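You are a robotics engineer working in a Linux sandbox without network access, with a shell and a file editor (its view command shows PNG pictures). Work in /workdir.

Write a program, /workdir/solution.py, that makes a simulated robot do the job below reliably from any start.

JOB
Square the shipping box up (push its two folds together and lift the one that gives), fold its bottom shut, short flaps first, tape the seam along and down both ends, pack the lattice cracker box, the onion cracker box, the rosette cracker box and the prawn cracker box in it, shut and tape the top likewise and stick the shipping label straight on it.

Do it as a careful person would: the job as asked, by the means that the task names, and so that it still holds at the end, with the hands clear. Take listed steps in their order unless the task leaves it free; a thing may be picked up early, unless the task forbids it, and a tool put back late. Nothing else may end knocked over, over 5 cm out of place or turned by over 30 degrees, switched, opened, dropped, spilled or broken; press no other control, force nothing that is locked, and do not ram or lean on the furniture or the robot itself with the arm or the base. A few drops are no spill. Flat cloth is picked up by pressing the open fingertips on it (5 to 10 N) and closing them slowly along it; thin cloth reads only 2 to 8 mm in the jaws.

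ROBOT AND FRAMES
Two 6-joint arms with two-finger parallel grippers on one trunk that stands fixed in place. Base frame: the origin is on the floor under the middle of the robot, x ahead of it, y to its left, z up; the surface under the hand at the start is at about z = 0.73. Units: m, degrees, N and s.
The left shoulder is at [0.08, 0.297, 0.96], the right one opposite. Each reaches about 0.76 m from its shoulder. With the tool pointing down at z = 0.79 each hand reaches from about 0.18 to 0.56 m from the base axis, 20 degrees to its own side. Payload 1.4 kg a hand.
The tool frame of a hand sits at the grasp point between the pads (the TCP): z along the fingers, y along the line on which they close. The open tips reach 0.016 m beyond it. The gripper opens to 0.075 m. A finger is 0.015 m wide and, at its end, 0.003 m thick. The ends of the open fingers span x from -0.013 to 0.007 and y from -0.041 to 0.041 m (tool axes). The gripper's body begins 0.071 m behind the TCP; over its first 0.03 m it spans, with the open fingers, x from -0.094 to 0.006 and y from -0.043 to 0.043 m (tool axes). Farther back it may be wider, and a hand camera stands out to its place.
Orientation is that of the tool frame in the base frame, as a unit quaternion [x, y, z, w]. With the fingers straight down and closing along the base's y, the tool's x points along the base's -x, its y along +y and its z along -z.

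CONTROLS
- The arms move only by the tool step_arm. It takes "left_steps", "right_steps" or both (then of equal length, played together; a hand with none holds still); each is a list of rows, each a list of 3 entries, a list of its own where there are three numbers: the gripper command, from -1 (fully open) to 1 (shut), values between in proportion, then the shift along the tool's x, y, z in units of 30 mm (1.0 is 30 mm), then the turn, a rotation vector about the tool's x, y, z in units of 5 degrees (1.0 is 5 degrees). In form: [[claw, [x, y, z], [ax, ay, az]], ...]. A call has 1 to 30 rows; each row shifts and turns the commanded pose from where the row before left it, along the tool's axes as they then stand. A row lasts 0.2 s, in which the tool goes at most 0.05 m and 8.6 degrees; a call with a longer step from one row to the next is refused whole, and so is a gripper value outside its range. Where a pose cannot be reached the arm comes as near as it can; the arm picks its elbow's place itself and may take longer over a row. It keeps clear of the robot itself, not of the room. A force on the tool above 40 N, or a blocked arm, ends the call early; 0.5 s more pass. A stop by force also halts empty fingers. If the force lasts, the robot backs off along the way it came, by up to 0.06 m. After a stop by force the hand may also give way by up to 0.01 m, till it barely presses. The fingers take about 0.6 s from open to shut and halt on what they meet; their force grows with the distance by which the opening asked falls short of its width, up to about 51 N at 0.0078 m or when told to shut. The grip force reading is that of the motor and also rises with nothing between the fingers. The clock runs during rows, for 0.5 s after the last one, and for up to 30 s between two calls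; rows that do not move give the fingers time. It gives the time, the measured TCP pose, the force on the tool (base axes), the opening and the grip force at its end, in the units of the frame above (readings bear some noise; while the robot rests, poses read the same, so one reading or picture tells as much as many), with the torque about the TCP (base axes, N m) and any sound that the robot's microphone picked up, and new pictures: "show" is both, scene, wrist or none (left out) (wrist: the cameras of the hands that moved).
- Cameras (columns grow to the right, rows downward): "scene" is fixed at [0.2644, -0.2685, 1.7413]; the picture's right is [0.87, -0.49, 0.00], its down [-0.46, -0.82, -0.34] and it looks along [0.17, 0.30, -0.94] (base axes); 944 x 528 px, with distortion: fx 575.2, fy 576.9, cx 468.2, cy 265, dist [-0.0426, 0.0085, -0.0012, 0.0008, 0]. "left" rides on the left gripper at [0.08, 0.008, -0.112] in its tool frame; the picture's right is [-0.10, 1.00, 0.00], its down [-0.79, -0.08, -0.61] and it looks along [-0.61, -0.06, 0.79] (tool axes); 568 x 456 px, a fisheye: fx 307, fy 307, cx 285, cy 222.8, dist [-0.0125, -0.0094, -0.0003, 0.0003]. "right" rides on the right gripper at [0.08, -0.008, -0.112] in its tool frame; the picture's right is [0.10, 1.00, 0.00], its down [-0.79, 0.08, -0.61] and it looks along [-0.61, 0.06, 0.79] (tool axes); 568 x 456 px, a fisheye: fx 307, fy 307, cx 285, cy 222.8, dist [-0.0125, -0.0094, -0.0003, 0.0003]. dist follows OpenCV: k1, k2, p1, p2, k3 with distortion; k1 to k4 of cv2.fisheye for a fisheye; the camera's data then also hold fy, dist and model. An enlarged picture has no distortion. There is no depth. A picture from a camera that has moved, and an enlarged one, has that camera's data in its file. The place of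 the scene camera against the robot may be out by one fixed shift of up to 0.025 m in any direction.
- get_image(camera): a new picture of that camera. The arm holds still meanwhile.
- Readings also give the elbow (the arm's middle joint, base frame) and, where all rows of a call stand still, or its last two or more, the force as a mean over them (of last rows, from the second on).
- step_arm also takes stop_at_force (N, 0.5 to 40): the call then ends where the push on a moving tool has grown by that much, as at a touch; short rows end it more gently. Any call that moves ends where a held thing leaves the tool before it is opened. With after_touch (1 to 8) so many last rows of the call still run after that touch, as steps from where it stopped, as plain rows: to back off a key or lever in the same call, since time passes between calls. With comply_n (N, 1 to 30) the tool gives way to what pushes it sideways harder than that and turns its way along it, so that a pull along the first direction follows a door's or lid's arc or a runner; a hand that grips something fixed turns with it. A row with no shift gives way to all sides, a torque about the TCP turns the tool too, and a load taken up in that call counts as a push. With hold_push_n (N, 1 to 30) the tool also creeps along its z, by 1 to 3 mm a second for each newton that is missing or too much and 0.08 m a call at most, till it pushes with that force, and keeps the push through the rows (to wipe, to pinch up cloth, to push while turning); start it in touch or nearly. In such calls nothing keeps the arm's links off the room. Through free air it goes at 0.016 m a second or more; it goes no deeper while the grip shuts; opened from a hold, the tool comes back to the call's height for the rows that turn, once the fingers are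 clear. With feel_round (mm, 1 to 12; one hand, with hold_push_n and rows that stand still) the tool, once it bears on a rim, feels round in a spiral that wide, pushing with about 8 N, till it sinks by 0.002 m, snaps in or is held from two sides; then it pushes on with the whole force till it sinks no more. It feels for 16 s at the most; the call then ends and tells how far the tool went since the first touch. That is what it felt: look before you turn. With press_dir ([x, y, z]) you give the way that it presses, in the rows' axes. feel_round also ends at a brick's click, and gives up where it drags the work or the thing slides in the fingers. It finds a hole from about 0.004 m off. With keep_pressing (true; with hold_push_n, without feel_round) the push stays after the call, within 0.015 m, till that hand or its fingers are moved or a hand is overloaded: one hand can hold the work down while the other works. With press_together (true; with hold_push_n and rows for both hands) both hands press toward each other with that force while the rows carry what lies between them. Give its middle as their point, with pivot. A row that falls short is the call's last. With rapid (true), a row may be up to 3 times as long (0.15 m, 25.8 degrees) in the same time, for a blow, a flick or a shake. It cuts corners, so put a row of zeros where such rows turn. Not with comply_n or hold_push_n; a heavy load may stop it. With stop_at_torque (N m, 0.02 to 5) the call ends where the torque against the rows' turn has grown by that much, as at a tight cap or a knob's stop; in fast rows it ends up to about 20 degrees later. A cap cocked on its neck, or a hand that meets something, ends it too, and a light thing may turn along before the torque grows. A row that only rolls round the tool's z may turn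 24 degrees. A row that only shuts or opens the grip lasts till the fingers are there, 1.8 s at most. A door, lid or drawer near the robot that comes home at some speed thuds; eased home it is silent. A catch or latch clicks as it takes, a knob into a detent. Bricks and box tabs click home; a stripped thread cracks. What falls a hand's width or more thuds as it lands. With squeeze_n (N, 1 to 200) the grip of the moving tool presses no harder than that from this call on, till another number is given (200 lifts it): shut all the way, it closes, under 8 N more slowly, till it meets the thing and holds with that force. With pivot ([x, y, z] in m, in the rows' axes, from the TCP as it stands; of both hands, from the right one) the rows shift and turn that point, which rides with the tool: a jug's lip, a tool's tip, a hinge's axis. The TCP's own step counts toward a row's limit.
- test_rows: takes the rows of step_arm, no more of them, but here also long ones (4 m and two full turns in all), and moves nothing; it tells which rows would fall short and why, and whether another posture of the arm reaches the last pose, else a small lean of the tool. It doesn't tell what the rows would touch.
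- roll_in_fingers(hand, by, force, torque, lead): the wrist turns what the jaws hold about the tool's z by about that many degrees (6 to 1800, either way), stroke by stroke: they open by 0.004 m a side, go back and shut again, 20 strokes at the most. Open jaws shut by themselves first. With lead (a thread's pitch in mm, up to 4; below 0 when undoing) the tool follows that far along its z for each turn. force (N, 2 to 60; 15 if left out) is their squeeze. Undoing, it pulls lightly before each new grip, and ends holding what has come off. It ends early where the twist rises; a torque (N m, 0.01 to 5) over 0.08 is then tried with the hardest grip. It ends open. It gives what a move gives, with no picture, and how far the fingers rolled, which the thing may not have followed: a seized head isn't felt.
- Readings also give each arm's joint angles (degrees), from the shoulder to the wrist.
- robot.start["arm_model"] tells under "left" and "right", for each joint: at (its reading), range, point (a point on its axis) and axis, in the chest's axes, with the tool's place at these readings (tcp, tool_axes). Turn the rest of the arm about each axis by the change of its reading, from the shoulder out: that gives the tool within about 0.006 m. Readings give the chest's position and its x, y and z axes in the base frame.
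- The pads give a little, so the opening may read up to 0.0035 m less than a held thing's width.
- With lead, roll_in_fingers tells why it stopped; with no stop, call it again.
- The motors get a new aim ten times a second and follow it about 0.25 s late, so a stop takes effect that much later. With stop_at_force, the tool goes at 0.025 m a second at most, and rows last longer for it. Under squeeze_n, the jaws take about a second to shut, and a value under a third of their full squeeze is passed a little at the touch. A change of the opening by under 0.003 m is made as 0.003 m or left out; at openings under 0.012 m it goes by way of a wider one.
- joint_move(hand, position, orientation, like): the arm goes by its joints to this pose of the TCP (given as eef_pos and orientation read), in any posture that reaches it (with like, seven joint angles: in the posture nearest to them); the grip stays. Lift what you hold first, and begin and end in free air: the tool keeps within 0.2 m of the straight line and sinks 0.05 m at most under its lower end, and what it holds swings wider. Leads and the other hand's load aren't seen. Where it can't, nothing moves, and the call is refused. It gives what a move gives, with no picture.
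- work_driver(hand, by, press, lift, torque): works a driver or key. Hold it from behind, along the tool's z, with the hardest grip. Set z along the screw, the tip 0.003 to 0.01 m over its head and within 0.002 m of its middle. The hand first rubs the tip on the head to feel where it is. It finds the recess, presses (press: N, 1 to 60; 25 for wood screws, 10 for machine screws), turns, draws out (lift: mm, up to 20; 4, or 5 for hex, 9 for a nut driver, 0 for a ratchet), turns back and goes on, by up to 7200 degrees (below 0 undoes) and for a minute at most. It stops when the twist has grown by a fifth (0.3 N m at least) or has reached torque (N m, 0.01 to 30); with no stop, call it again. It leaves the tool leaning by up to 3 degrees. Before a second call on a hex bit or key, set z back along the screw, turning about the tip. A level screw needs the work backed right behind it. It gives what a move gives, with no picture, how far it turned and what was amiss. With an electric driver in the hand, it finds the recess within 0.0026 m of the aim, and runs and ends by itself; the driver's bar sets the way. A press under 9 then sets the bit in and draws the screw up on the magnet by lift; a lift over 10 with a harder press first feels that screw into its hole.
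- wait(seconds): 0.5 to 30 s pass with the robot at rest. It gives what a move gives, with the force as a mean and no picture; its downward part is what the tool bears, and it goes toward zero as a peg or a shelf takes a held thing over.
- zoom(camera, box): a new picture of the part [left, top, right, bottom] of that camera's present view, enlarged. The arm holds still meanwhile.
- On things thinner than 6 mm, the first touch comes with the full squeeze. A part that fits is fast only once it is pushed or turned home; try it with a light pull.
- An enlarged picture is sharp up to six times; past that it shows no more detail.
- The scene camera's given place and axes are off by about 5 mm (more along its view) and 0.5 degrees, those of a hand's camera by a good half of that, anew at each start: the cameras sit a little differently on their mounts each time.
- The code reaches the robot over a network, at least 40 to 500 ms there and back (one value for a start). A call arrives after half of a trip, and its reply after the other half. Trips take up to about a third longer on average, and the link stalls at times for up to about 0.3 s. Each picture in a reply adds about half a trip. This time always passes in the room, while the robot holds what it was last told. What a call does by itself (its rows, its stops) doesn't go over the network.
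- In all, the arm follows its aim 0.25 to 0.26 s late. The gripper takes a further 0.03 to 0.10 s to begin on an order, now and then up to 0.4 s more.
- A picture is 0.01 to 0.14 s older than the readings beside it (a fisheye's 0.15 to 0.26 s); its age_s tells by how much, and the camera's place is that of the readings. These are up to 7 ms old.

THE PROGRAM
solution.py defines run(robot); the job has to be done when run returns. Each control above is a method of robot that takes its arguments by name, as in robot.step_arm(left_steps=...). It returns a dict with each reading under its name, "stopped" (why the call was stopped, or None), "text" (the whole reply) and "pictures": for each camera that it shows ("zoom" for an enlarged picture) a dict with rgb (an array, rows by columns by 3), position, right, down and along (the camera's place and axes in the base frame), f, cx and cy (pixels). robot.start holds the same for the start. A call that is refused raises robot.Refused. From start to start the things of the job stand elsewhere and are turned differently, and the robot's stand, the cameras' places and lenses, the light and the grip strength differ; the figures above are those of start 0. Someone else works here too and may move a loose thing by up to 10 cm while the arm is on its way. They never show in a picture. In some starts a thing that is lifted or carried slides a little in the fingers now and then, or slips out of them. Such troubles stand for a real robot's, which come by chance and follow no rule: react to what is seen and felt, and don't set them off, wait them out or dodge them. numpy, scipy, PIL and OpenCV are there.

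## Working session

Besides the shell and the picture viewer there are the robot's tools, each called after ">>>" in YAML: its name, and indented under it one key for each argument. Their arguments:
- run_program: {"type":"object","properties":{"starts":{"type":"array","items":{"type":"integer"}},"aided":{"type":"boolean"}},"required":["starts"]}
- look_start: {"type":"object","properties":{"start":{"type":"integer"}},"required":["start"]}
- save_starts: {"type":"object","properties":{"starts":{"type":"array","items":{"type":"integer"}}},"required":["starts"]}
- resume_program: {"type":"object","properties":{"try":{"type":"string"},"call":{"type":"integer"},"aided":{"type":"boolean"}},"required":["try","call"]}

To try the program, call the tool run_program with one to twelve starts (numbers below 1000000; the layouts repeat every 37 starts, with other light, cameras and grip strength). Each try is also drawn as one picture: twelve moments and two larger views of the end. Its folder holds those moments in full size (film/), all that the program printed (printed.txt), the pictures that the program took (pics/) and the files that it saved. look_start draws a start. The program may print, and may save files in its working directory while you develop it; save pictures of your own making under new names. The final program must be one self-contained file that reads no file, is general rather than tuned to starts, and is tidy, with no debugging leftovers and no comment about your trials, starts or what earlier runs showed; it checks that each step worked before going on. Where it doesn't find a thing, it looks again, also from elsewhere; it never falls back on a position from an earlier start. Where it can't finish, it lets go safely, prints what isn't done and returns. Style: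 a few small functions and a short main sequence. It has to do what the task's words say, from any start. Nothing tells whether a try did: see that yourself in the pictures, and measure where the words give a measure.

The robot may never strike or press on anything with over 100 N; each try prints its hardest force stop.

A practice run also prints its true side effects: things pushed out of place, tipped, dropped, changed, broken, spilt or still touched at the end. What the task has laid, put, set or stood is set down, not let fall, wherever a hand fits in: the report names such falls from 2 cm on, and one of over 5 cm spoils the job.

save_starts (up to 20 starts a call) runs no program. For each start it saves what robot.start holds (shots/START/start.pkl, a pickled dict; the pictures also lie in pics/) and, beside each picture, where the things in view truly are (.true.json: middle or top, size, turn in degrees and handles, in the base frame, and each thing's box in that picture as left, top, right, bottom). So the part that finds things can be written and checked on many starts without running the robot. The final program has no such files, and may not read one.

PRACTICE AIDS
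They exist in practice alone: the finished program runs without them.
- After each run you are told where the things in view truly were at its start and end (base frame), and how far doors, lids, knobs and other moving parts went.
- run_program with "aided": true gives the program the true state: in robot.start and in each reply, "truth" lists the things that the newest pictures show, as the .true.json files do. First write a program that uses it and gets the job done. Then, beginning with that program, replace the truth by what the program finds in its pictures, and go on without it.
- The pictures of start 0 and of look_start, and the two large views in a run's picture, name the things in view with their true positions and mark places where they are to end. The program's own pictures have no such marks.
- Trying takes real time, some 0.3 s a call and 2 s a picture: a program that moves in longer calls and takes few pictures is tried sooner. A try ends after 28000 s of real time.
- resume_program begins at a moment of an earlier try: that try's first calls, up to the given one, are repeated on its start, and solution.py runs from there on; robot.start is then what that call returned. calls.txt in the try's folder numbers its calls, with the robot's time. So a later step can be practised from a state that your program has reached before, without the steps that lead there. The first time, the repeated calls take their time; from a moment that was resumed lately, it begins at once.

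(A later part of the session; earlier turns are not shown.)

View /workdir/pics/m1.png

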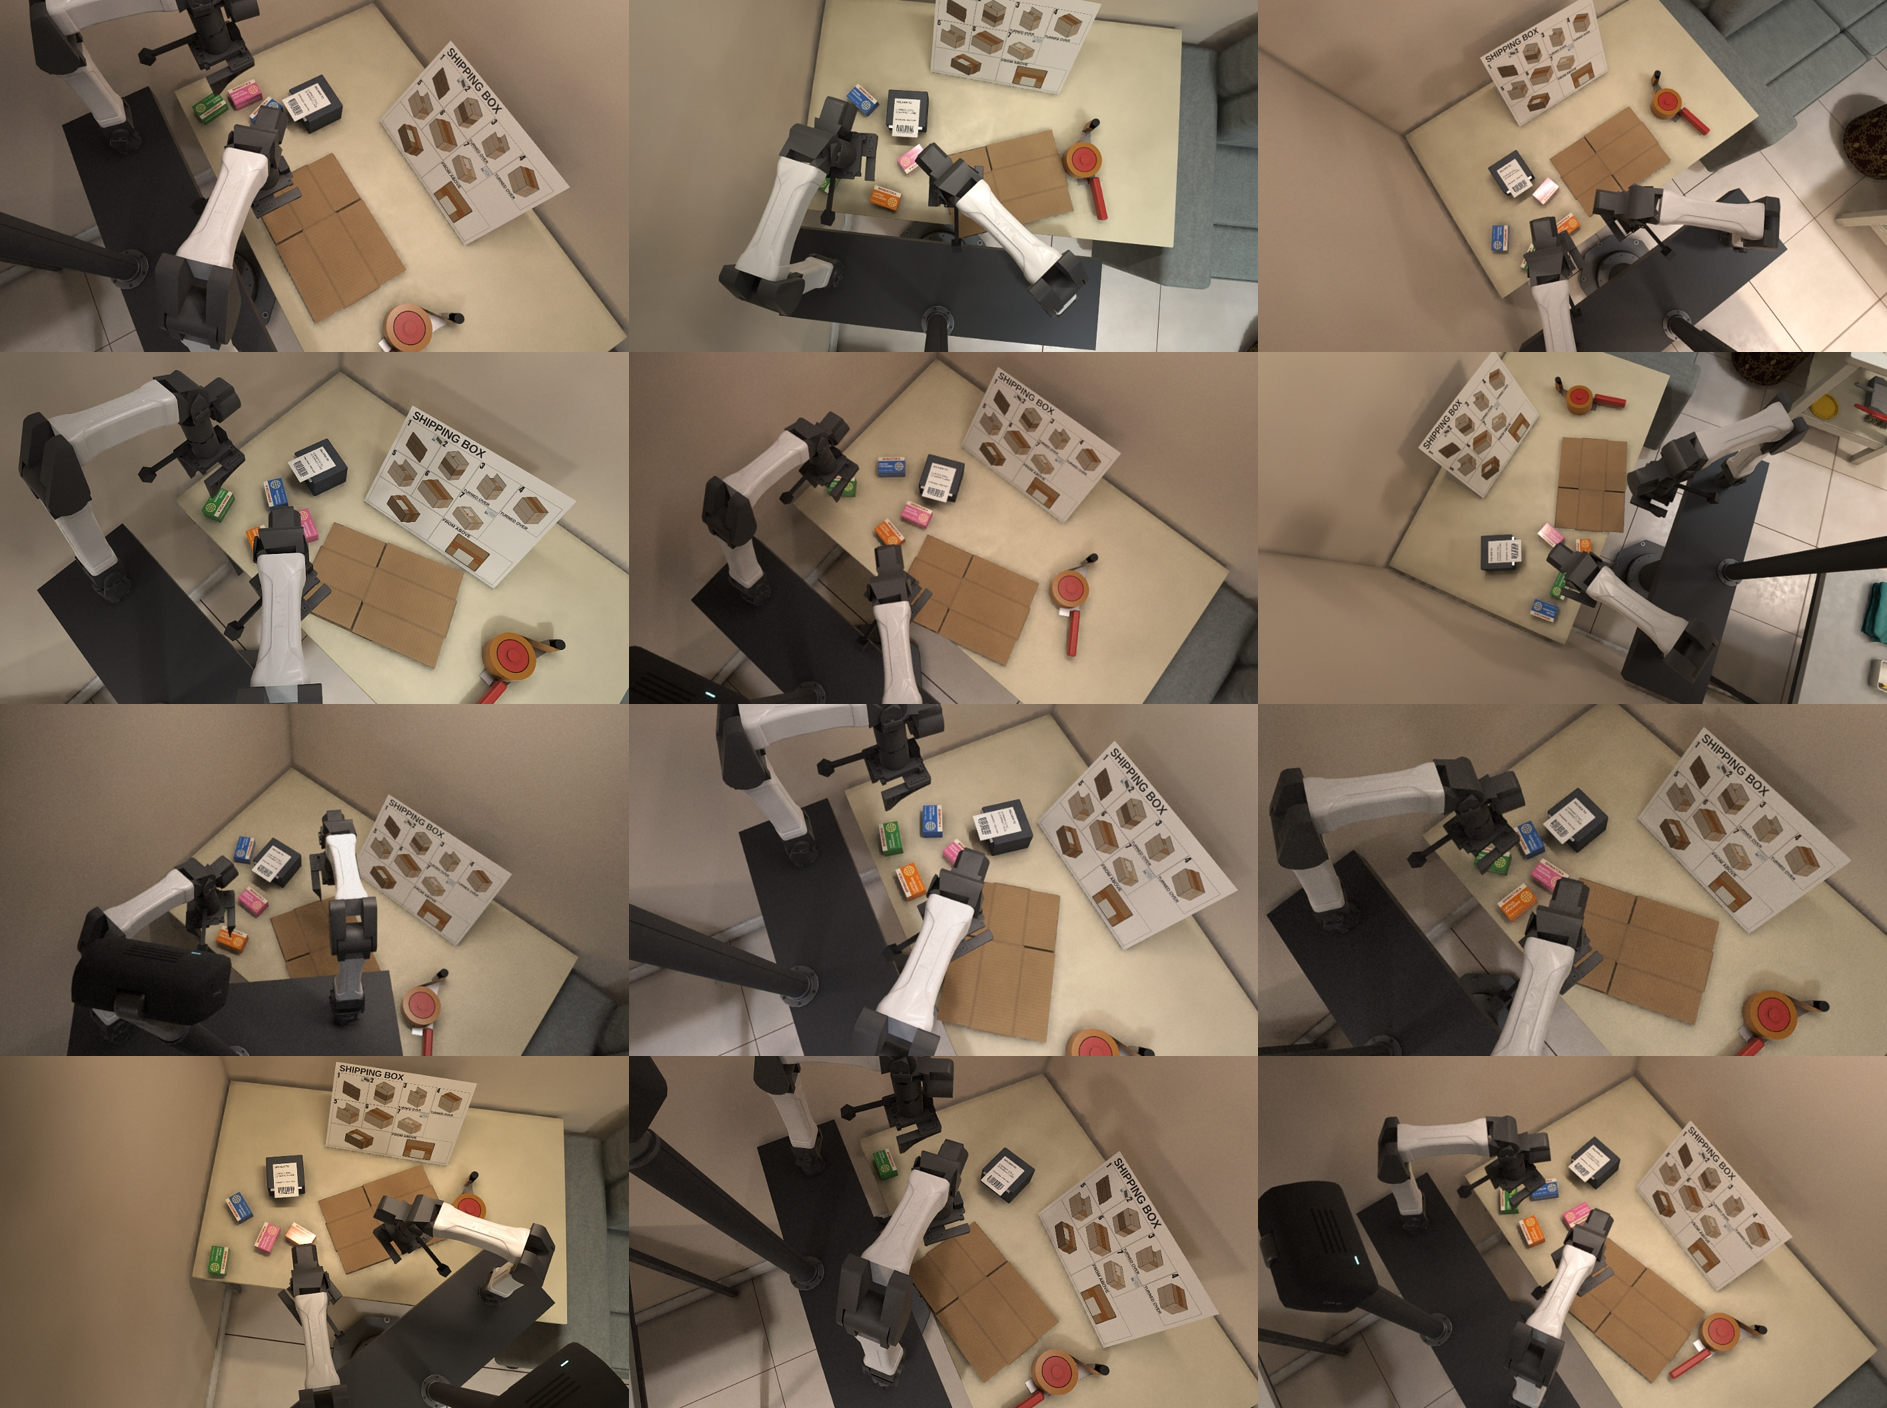

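>>> save_starts:
  starts: [20,21,22,23,24,25,26,27,28,29,30,31,32,33,34,35,36]

```text
shots/20: start.pkl, pics/000_scene.true.json, pics/000_right.true.json, pics/000_left.true.json
shots/21: start.pkl, pics/000_scene.true.json, pics/000_right.true.json, pics/000_left.true.json
shots/22: start.pkl, pics/000_scene.true.json, pics/000_right.true.json, pics/000_left.true.json
shots/23: start.pkl, pics/000_scene.true.json, pics/000_right.true.json, pics/000_left.true.json
shots/24: start.pkl, pics/000_scene.true.json, pics/000_right.true.json, pics/000_left.true.json
shots/25: start.pkl, pics/000_scene.true.json, pics/000_right.true.json, pics/000_left.true.json
shots/26: start.pkl, pics/000_scene.true.json, pics/000_right.true.json, pics/000_left.true.json
shots/27: start.pkl, pics/000_scene.true.json, pics/000_right.true.json, pics/000_left.true.json
shots/28: start.pkl, pics/000_scene.true.json, pics/000_right.true.json, pics/000_left.true.json
shots/29: start.pkl, pics/000_scene.true.json, pics/000_right.true.json, pics/000_left.true.json
shots/30: start.pkl, pics/000_scene.true.json, pics/000_right.true.json, pics/000_left.true.json
shots/31: start.pkl, pics/000_scene.true.json, pics/000_right.true.json, pics/000_left.true.json
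shots/32: start.pkl, pics/000_scene.true.json, pics/000_right.true.json, pics/000_left.true.json
shots/33: start.pkl, pics/000_scene.true.json, pics/000_right.true.json, pics/000_left.true.json
shots/34: start.pkl, pics/000_scene.true.json, pics/000_right.true.json, pics/000_left.true.json
shots/35: start.pkl, pics/000_scene.true.json, pics/000_right.true.json, pics/000_left.true.json
shots/36: start.pkl, pics/000_scene.true.json, pics/000_right.true.json, pics/000_left.true.json
```

```bash
cd /workdir; cat > solution.py <<'EOF'
from PIL import Image
import json
def run(robot):
    print(dir(robot))
    print(json.dumps(robot.start.get('truth'),indent=0)[:100])
    for t in robot.start['truth'] if isinstance(robot.start['truth'],list) else robot.start['truth']['things']: print(t)
    for i,b in enumerate([[430,0,730,150],[440,0,590,80],[580,0,730,80],[440,60,590,140],[560,70,710,150],[620,160,760,340],[370,120,470,220],[480,180,690,380]]):
        r=robot.zoom(camera='scene',box=b)
        p=r['pictures']['zoom']
        print({k:(v if k!='rgb' else v.shape) for k,v in p.items()})
EOF
```

```text
(no output)
```

>>> run_program:
  starts: [1]
  aided: true

```text
start 1: the program ran to its end; ended at 2 s after 8 calls; force stops 0; side effects: none; picture: runs/003_start1/film.png
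truly, at the start (base frame, m): shipping box middle [0.327, -0.093, 0.732], turned -70.0 degrees; lattice cracker box middle [0.273, 0.194, 0.749], turned -102.0 degrees; shipping box inside top [0.285, -0.108, 0.813], turned -70.0 degrees; onion cracker box middle [0.317, 0.377, 0.749], turned 155.0 degrees; rosette cracker box middle [0.4, 0.124, 0.749], turned 132.0 degrees; prawn cracker box middle [0.57, 0.304, 0.749], turned -126.0 degrees; shipping label middle [0.514, 0.154, 0.805], turned -88.0 degrees; shipping box left wall middle [0.317, -0.065, 0.738], turned to 2.0 degrees (shut 90.0, open 0.0); shipping box left bottom flap middle [0.235, -0.094, 0.738], turned to 0.0 degrees (shut 90.0, open 0.0); shipping box front bottom flap middle [0.241, -0.124, 0.732], turned to 0.0 degrees (shut 90.0, open 0.0); shipping box left top flap middle [0.399, -0.035, 0.738], turned to 0.0 degrees (shut 90.0, open 0.0); shipping box front top flap middle [0.413, -0.062, 0.732], turned to 0.0 degrees (shut 90.0, open 0.0); shipping box back wall middle [0.381, -0.243, 0.741], turned to 178.0 degrees (shut 90.0, open 0.0); shipping box back bottom flap middle [0.295, -0.274, 0.741], turned to 0.0 degrees (shut 90.0, open 0.0); shipping box back top flap middle [0.467, -0.213, 0.741], turned to 0.0 degrees (shut 90.0, open 0.0); label feeder middle [0.54, 0.155, 0.767], turned -88.0 degrees
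truly, at the end (base frame, m): shipping box middle [0.327, -0.093, 0.732], turned -70.0 degrees; lattice cracker box middle [0.273, 0.194, 0.749], turned -102.0 degrees; shipping box inside top [0.285, -0.108, 0.813], turned -70.0 degrees; onion cracker box middle [0.317, 0.377, 0.749], turned 155.0 degrees; rosette cracker box middle [0.4, 0.124, 0.749], turned 132.0 degrees; prawn cracker box middle [0.57, 0.304, 0.749], turned -126.0 degrees; shipping label middle [0.514, 0.154, 0.805], turned -88.0 degrees; shipping box left wall middle [0.317, -0.065, 0.738], turned to 2.0 degrees (shut 90.0, open 0.0); shipping box left bottom flap middle [0.235, -0.094, 0.738], turned to 0.0 degrees (shut 90.0, open 0.0); shipping box front bottom flap middle [0.241, -0.124, 0.732], turned to 0.0 degrees (shut 90.0, open 0.0); shipping box left top flap middle [0.399, -0.035, 0.738], turned to 0.0 degrees (shut 90.0, open 0.0); shipping box front top flap middle [0.413, -0.062, 0.732], turned to 0.0 degrees (shut 90.0, open 0.0); shipping box back wall middle [0.381, -0.243, 0.741], turned to 178.0 degrees (shut 90.0, open 0.0); shipping box back bottom flap middle [0.295, -0.274, 0.741], turned to 0.0 degrees (shut 90.0, open 0.0); shipping box back top flap middle [0.467, -0.213, 0.741], turned to 0.0 degrees (shut 90.0, open 0.0); label feeder middle [0.54, 0.155, 0.767], turned -88.0 degrees
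truly, parts that move: shipping box left wall turns from 90 (shut) to 0 (open) degrees: 2 at the start, 2 to 2 on the way, 2 at the end; shipping box left bottom flap turns from 90 (shut) to 0 (open) degrees: 0 at the start, 0 to 0 on the way, 0 at the end; shipping box front bottom flap turns from 90 (shut) to 0 (open) degrees: 0 at the start, 0 to 0 on the way, 0 at the end; shipping box left top flap turns from 90 (shut) to 0 (open) degrees: 0 at the start, 0 to 0 on the way, 0 at the end; shipping box front top flap turns from 90 (shut) to 0 (open) degrees: 0 at the start, 0 to 0 on the way, 0 at the end; shipping box back wall turns from 90 (shut) to 0 (open) degrees: 178 at the start, 178 to 178 on the way, 178 at the end; shipping box back bottom flap turns from 90 (shut) to 0 (open) degrees: 0 at the start, 0 to 0 on the way, 0 at the end; shipping box back top flap turns from 90 (shut) to 0 (open) degrees: 0 at the start, 0 to 0 on the way, 0 at the end
'pivot': [0.333, -0.26, 0.741], 'now': 0.0, 'shut_open': [90.0, 0.0]}
{'name': 'shipping box back top flap', 'centre': [0.467, -0.213, 0.741], 'handles': [[0.497, -0.202, 0.741]], 'moves': 'turns', 'axis': [-0.34, 0.94, 0.0], 'pivot': [0.429, -0.226, 0.741], 'now': 0.0, 'shut_open': [90.0, 0.0]}
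{'name': 'label feeder', 'centre': [0.54, 0.155, 0.767], 'size': [0.12, 0.118, 0.075], 'yaw': -88.0, 'tilt': 0, 'foot_top_z': [0.73, 0.805]}
{'position': array([0.2449, 0.0243, 1.8106]), 'right': array([ 0.1096, -0.994 ,  0.    ]), 'down': array([-0.9896, -0.1091, -0.0936]), 'along': array([ 0.093 ,  0.0103, -0.9956]), 'f': 1594.3, 'cx': 119.6, 'cy': 851.5, 'age_s': 0.025, 'rgb': (523, 944, 3)}
{'position': array([0.2449, 0.0243, 1.8106]), 'right': array([ 0.1096, -0.994 ,  0.    ]), 'down': array([-0.9896, -0.1091, -0.0936]), 'along': array([ 0.093 ,  0.0103, -0.9956]), 'f': 3208.0, 'cx': 178.0, 'cy': 1669.6, 'age_s': 0.032, 'rgb': (523, 944, 3)}
{'position': array([0.2449, 0.0243, 1.8106]), 'right': array([ 0.1096, -0.994 ,  0.    ]), 'down': array([-0.9896, -0.1091, -0.0936]), 'along': array([ 0.093 ,  0.0103, -0.9956]), 'f': 3157.4, 'cx': -688.6, 'cy': 1653.3, 'age_s': 0.02, 'rgb': (523, 944, 3)}
{'position': array([0.2449, 0.0243, 1.8106]), 'right': array([ 0.1096, -0.994 ,  0.    ]), 'down': array([-0.9896, -0.1091, -0.0936]), 'along': array([ 0.093 ,  0.0103, -0.9956]), 'f': 3220.5, 'cx': 177.7, 'cy': 1294.9, 'age_s': 0.037, 'rgb': (523, 944, 3)}
{'position': array([0.2449, 0.0243, 1.8106]), 'right': array([ 0.1096, -0.994 ,  0.    ]), 'down': array([-0.9896, -0.1091, -0.0936]), 'along': array([ 0.093 ,  0.0103, -0.9956]), 'f': 3183.4, 'cx': -568.3, 'cy': 1224.1, 'age_s': 0.025, 'rgb': (523, 944, 3)}
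{'position': array([0.2449, 0.0243, 1.8106]), 'right': array([ 0.1096, -0.994 ,  0.    ]), 'down': array([-0.9896, -0.1091, -0.0936]), 'along': array([ 0.093 ,  0.0103, -0.9956]), 'f': 1481.5, 'cx': -171.8, 'cy': 304.4, 'age_s': 0.022, 'rgb': (523, 944, 3)}
{'position': array([0.2449, 0.0243, 1.8106]), 'right': array([ 0.1096, -0.994 ,  0.    ]), 'down': array([-0.9896, -0.1091, -0.0936]), 'along': array([ 0.093 ,  0.0103, -0.9956]), 'f': 2687.7, 'cx': 724.6, 'cy': 757.1, 'age_s': 0.049, 'rgb': (523, 944, 3)}
{'position': array([0.2449, 0.0243, 1.8106]), 'right': array([ 0.1096, -0.994 ,  0.    ]), 'down': array([-0.9896, -0.1091, -0.0936]), 'along': array([ 0.093 ,  0.0103, -0.9956]), 'f': 1339.9, 'cx': 165.6, 'cy': 221.6, 'age_s': 0.047, 'rgb': (523, 944, 3)}
```

```bash
cd /workdir; ls -R runs | head -60; cat runs/003_start1/calls.txt; head -c 1500 runs/003_start1/printed.txt
```

```text
runs:
003_start1

runs/003_start1:
calls.txt
film
film.png
pics
printed.txt
solution.py

runs/003_start1/film:
00_0s.png
01_0s.png
02_0s.png
03_0s.png
04_0s.png
05_0s.png
06_2s.png
07_2s.png
08_2s.png
09_2s.png
10_2s.png
11_2s.png

runs/003_start1/pics:
000_left.json
000_left.png
000_right.json
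000_right.png
000_scene.json
000_scene.png
001_zoom.json
001_zoom.png
002_zoom.json
002_zoom.png
003_zoom.json
003_zoom.png
004_zoom.json
004_zoom.png
005_zoom.json
005_zoom.png
006_zoom.json
006_zoom.png
007_zoom.json
007_zoom.png
008_zoom.json
008_zoom.png
1 0.1 s zoom
2 0.3 s zoom
3 0.6 s zoom
4 0.8 s zoom
5 1.0 s zoom
6 1.3 s zoom
7 1.5 s zoom
8 1.8 s zoom
['Refused', '__class__', '__delattr__', '__dict__', '__dir__', '__doc__', '__eq__', '__firstlineno__', '__format__', '__ge__', '__getattr__', '__getattribute__', '__getstate__', '__gt__', '__hash__', '__init__', '__init_subclass__', '__le__', '__lt__', '__module__', '__ne__', '__new__', '__reduce__', '__reduce_ex__', '__repr__', '__setattr__', '__sizeof__', '__static_attributes__', '__str__', '__subclasshook__', '__weakref__', '_answer', '_n', 'start']
[
{
"name": "shipping box",
"centre": [
0.327,
-0.093,
0.732
],
"size": [
0.22,
0.101,
0.004
],
"yaw
{'name': 'shipping box', 'centre': [0.327, -0.093, 0.732], 'size': [0.22, 0.101, 0.004], 'yaw': -70.0, 'tilt': 0, 'foot_top_z': [0.73, 0.733]}
{'name': 'lattice cracker box', 'centre': [0.273, 0.194, 0.749], 'size': [0.085, 0.054, 0.038], 'yaw': -102.0, 'tilt': 0, 'foot_top_z': [0.73, 0.768]}
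{'name': 'shipping box inside', 'top': [0.285, -0.108, 0.813], 'size': [0.208, 0.148], 'yaw': -70.0}
{'name': 'onion cracker box', 'centre': [0.317, 0.377, 0.749], 'size': [0.085, 0.054, 0.038], 'yaw': 155.0, 'tilt': 0, 'foot_top_z': [0.73, 0.768]}
{'name': 'rosette cracker box', 'centre': [0.4, 0.124, 0.749], 'size': [0.085, 0.054, 0.038], 'yaw': 132.0, 'tilt': 0, 'foot_top_z': [0.73, 0.768]}
{'name': 'prawn cracker box', 'centre': [0.57, 0.304, 0.749], 'size': [0.085, 0.054, 0.038], 'yaw': -126.0, 'tilt': 0, 'foot_top_z': [0.73, 0.768]}
{'name': 'shipping label', 'centre': [0.514, 0.154, 0.805], 'size': [0.076, 0.114, 0.0], 'yaw': -88.0, 
```

View /workdir/runs/003_start1/pics/001_zoom.png

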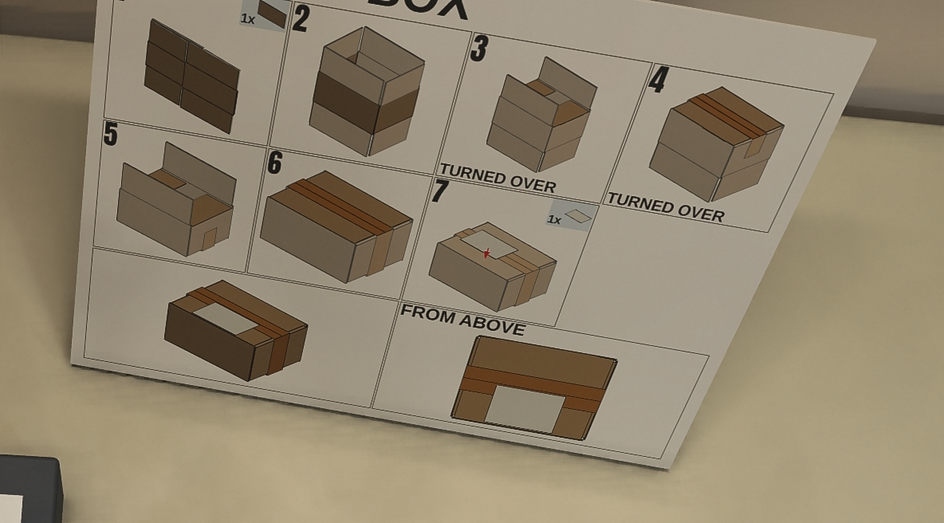

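View /workdir/runs/003_start1/pics/006_zoom.png

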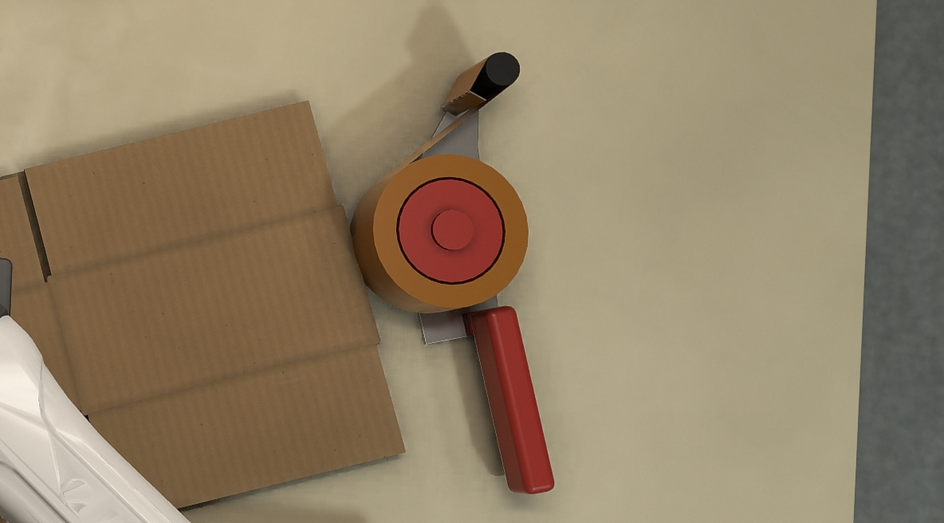

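View /workdir/runs/003_start1/film.png

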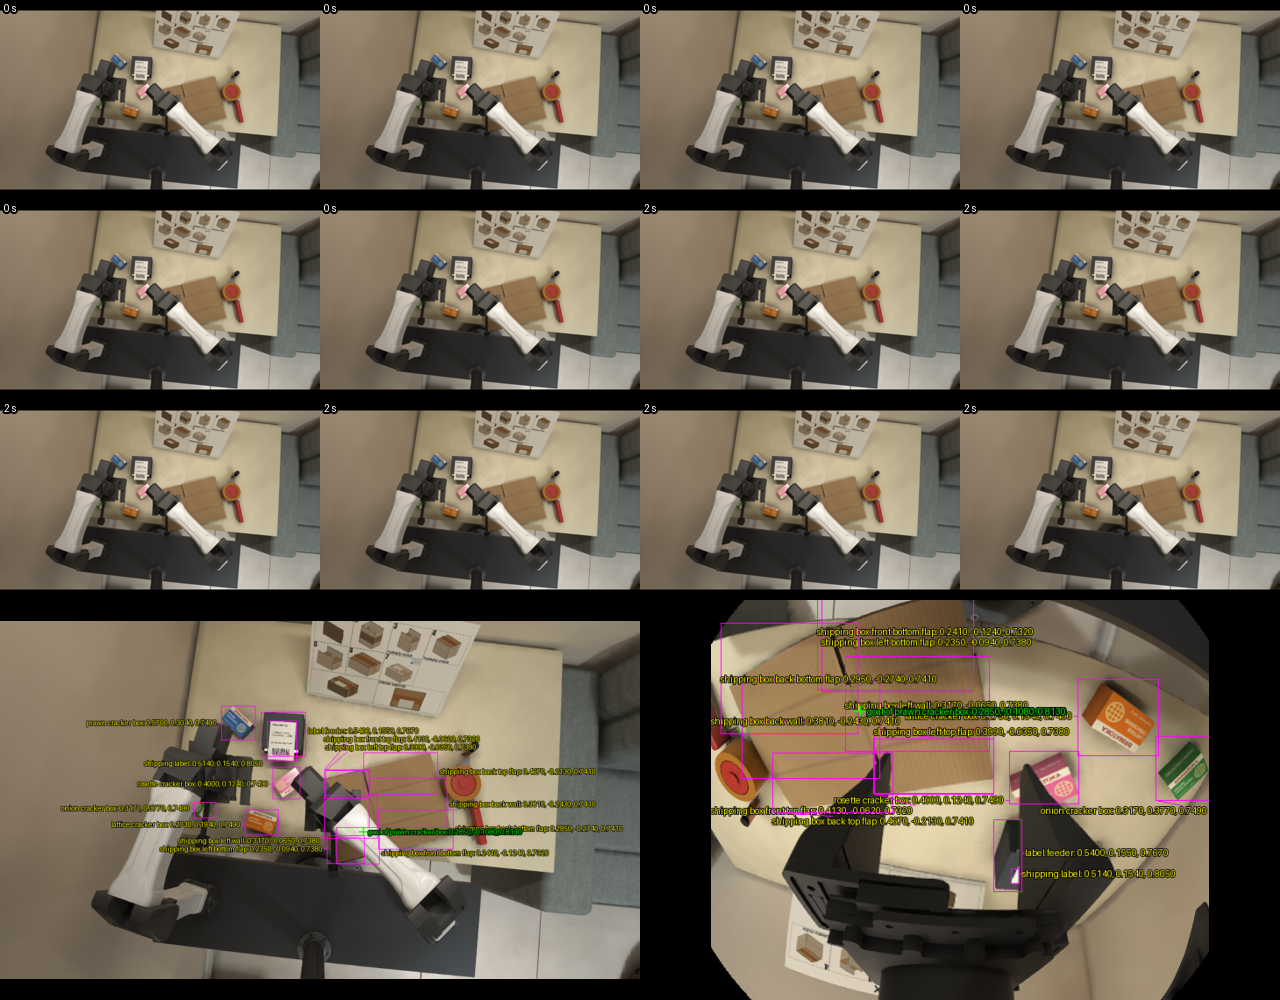

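```bash
cd /workdir; cat > lay.py <<'EOF'
import json,glob,pickle,numpy as np
def truth(s):
    th={}
    for c in ['scene','left','right']:
        for t in json.load(open(f'shots/{s}/pics/000_{c}.true.json'))['things']:
            th.setdefault(t['name'],t)
    return th
if __name__=='__main__':
  for s in range(37):
    th=truth(s)
    d=pickle.load(open(f'shots/{s}/start.pkl','rb'))
    i=th['shipping box inside']; yaw=np.radians(i['yaw'])
    u=np.array([np.cos(yaw),np.sin(yaw)]); v=np.array([-u[1],u[0]])
    c=np.array(i['top'][:2])+0.045*v
    mid=c+0.08*u
    g=th.get('red tape gun'); f=th.get('label feeder'); l=th.get('shipping label')
    print(s,'flatmid',mid.round(3),'yaw',i['yaw'],'| label',l and (l['centre'][:2],l['yaw']),'| gun',g and (g['centre'][:2],g['yaw'],g['handles']),'| cam',d['pictures']['scene']['position'].round(2),round(d['pictures']['scene']['f']), 'L',np.round(d['left_eef_pos'],2),'R',np.round(d['right_eef_pos'],2))
EOF
python3 lay.py
python3 -c "
from PIL import Image
for k,R in enumerate([range(12,24),range(24,37)]):
  ims=[Image.open(f'shots/{s}/pics/000_scene.png').resize((629,352)) for s in R]
  W=Image.new('RGB',(629*3,352*((len(ims)+2)//3)))
  for i,m in enumerate(ims): W.paste(m,((i%3)*629,(i//3)*352))
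  W.save(f'pics/m{k+2}.png')
"
```

```text
0 flatmid [ 0.4   -0.118] yaw -90.0 | label ([0.525, 0.212], -90.0) | gun None | cam [ 0.26 -0.27  1.74] 575 L [0.31 0.25 1.03] R [ 0.27 -0.02  0.95]
1 flatmid [ 0.355 -0.168] yaw -70.0 | label ([0.514, 0.154], -88.0) | gun None | cam [0.24 0.02 1.81] 515 L [0.31 0.24 1.01] R [ 0.27 -0.01  0.95]
2 flatmid [ 0.5   -0.168] yaw -90.0 | label ([0.625, 0.162], -90.0) | gun None | cam [0.34 0.14 1.8 ] 440 L [0.28 0.18 0.99] R [ 0.27 -0.04  0.98]
3 flatmid [ 0.524 -0.126] yaw -70.0 | label ([0.644, 0.243], -107.0) | gun None | cam [ 0.19 -0.19  1.72] 577 L [0.35 0.31 0.97] R [ 0.27 -0.01  0.95]
4 flatmid [ 0.436 -0.136] yaw -75.0 | label ([0.648, 0.145], -66.0) | gun None | cam [ 0.23 -0.21  2.09] 675 L [0.38 0.33 0.95] R [ 0.27 -0.05  1.  ]
5 flatmid [ 0.494 -0.161] yaw -72.0 | label ([0.675, 0.216], -64.0) | gun None | cam [0.4  0.26 1.77] 423 L [0.34 0.2  0.95] R [ 0.26 -0.08  1.  ]
6 flatmid [ 0.256 -0.278] yaw -164.0 | label ([0.562, -0.119], -130.0) | gun None | cam [-0.2  -0.2   2.09] 675 L [0.27 0.03 0.95] R [ 0.34 -0.3   0.98]
7 flatmid [ 0.416 -0.108] yaw -126.0 | label ([0.552, 0.203], -100.0) | gun None | cam [ 0.23 -0.22  1.74] 586 L [0.28 0.28 1.02] R [ 0.27 -0.05  0.95]
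8 flatmid [ 0.526 -0.182] yaw -61.0 | label ([0.617, 0.159], -91.0) | gun None | cam [ 0.28 -0.2   1.74] 610 L [0.35 0.18 0.95] R [ 0.32 -0.1   0.95]
9 flatmid [ 0.435 -0.246] yaw -108.0 | label ([0.718, -0.053], -123.0) | gun ([0.248, -0.459], -22.0, [[0.155, -0.44, 0.759]]) | cam [0.26 0.2  2.15] 675 L [0.31 0.12 0.99] R [ 0.29 -0.16  0.97]
10 flatmid [ 0.35  -0.212] yaw -78.0 | label ([0.561, 0.074], -67.0) | gun None | cam [ 0.19 -0.36  1.74] 533 L [0.29 0.17 1.02] R [ 0.27 -0.06  0.97]
11 flatmid [ 0.448 -0.236] yaw -75.0 | label ([0.606, 0.197], -80.0) | gun None | cam [ 0.14 -0.36  2.08] 675 L [0.3  0.16 1.02] R [ 0.31 -0.12  0.98]
12 flatmid [ 0.51  -0.097] yaw 3.0 | label ([0.644, 0.121], -88.0) | gun None | cam [ 0.25 -0.17  1.79] 642 L [0.35 0.19 0.95] R [ 0.26 -0.08  1.  ]
13 flatmid [ 0.5   -0.168] yaw -90.0 | label ([0.625, 0.162], -90.0) | gun None | cam [ 0.12 -0.35  2.08] 675 L [0.31 0.24 0.95] R [ 0.32 -0.08  0.95]
14 flatmid [ 0.484 -0.106] yaw -87.0 | label ([0.66, 0.126], -100.0) | gun None | cam [ 0.35 -0.26  1.78] 526 L [0.38 0.32 0.95] R [ 0.27 -0.04  0.97]
15 flatmid [ 0.477 -0.082] yaw -88.0 | label ([0.641, 0.232], -110.0) | gun None | cam [0.31 0.   1.83] 531 L [0.3  0.26 0.97] R [ 0.27 -0.01  0.95]
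16 flatmid [ 0.405 -0.155] yaw -100.0 | label ([0.568, 0.188], -93.0) | gun None | cam [ 0.08 -0.27  2.1 ] 675 L [0.32 0.23 0.97] R [ 0.27 -0.04  0.99]
17 flatmid [ 0.5   -0.168] yaw -90.0 | label ([0.625, 0.162], -90.0) | gun None | cam [0.05 0.2  2.07] 674 L [0.33 0.22 1.  ] R [ 0.32 -0.1   0.98]
18 flatmid [ 0.352 -0.212] yaw -105.0 | label ([0.709, -0.069], -98.0) | gun ([0.194, -0.438], -34.0, [[0.107, -0.401, 0.759]]) | cam [0.24 0.12 1.79] 507 L [0.26 0.46 0.98] R [ 0.37 -0.19  0.95]
19 flatmid [ 0.401 -0.202] yaw -81.0 | label ([0.494, 0.203], -71.0) | gun None | cam [ 0.24 -0.31  1.73] 501 L [0.29 0.17 1.01] R [ 0.27 -0.05  0.95]
20 flatmid [ 0.45  -0.168] yaw -90.0 | label ([0.575, 0.162], -90.0) | gun None | cam [ 0.12 -0.3   2.08] 675 L [0.32 0.23 0.98] R [ 0.27 -0.02  0.95]
21 flatmid [ 0.349 -0.309] yaw -133.0 | label ([0.681, -0.095], -144.0) | gun None | cam [0.07 0.07 2.22] 675 L [0.29 0.42 0.94] R [ 0.33 -0.22  1.  ]
22 flatmid [ 0.395 -0.202] yaw -110.0 | label ([0.696, -0.087], -138.0) | gun ([0.201, -0.379], -45.0, [[0.124, -0.325, 0.759]]) | cam [0.07 0.2  2.09] 675 L [0.35 0.18 0.95] R [ 0.35 -0.18  0.95]
23 flatmid [ 0.305 -0.26 ] yaw -135.0 | label ([0.627, -0.115], -135.0) | gun None | cam [0.18 0.24 2.16] 675 L [0.28 0.43 0.94] R [ 0.35 -0.17  0.95]
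24 flatmid [ 0.435 -0.15 ] yaw -87.0 | label ([0.568, 0.172], -90.0) | gun None | cam [ 0.29 -0.8   1.43] 598 L [0.31 0.25 0.98] R [ 0.27 -0.04  0.95]
25 flatmid [ 0.479 -0.158] yaw -96.0 | label ([0.665, 0.283], -54.0) | gun None | cam [0.33 0.06 1.8 ] 604 L [0.37 0.25 0.95] R [ 0.27 -0.04  0.95]
26 flatmid [ 0.513 -0.153] yaw -98.0 | label ([0.575, 0.162], -90.0) | gun None | cam [ 0.28 -0.11  1.79] 643 L [0.36 0.25 0.95] R [ 0.32 -0.1   0.95]
27 flatmid [ 0.414 -0.155] yaw -100.0 | label ([0.594, 0.14], -79.0) | gun None | cam [ 0.09 -0.35  2.08] 675 L [0.28 0.27 1.01] R [ 0.27 -0.05  0.95]
28 flatmid [ 0.396 -0.271] yaw -157.0 | label ([0.719, -0.138], -101.0) | gun ([0.155, -0.478], -41.0, [[0.074, -0.429, 0.759]]) | cam [0.59 0.18 1.82] 458 L [0.29 0.43 0.96] R [ 0.35 -0.27  0.95]
29 flatmid [ 0.511 -0.199] yaw -88.0 | label ([0.729, 0.07], -122.0) | gun None | cam [ 0.38 -0.21  1.78] 617 L [0.3  0.14 0.99] R [ 0.33 -0.08  0.95]
30 flatmid [ 0.497 -0.101] yaw -73.0 | label ([0.671, 0.152], -70.0) | gun None | cam [ 0.28 -0.19  1.74] 628 L [0.32 0.24 0.95] R [ 0.27 -0.02  0.95]
31 flatmid [ 0.266 -0.252] yaw -131.0 | label ([0.554, -0.097], -130.0) | gun None | cam [-0.19 -0.48  1.5 ] 510 L [0.31 0.14 0.99] R [ 0.37 -0.22  0.95]
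32 flatmid [ 0.45  -0.118] yaw -90.0 | label ([0.575, 0.212], -90.0) | gun None | cam [ 0.29 -0.19  1.77] 611 L [0.34 0.26 1.  ] R [ 0.27 -0.05  0.95]
33 flatmid [ 0.467 -0.158] yaw -106.0 | label ([0.602, 0.307], -87.0) | gun None | cam [ 0.34 -0.11  1.76] 520 L [0.37 0.31 0.95] R [ 0.27 -0.03  0.99]
34 flatmid [ 0.405 -0.275] yaw -151.0 | label ([0.732, -0.115], -138.0) | gun ([0.156, -0.497], -14.0, [[0.061, -0.491, 0.759]]) | cam [0.3  0.23 2.12] 668 L [0.31 0.1  0.95] R [ 0.33 -0.21  0.99]
35 flatmid [ 0.508 -0.17 ] yaw -124.0 | label ([0.619, 0.1], -85.0) | gun None | cam [ 0.32 -0.23  1.75] 590 L [0.3  0.14 1.01] R [ 0.32 -0.1   0.95]
36 flatmid [ 0.282 -0.223] yaw -148.0 | label ([0.68, -0.017], -132.0) | gun None | cam [0.28 0.18 1.81] 488 L [0.27 0.45 0.95] R [ 0.38 -0.22  0.95]
```

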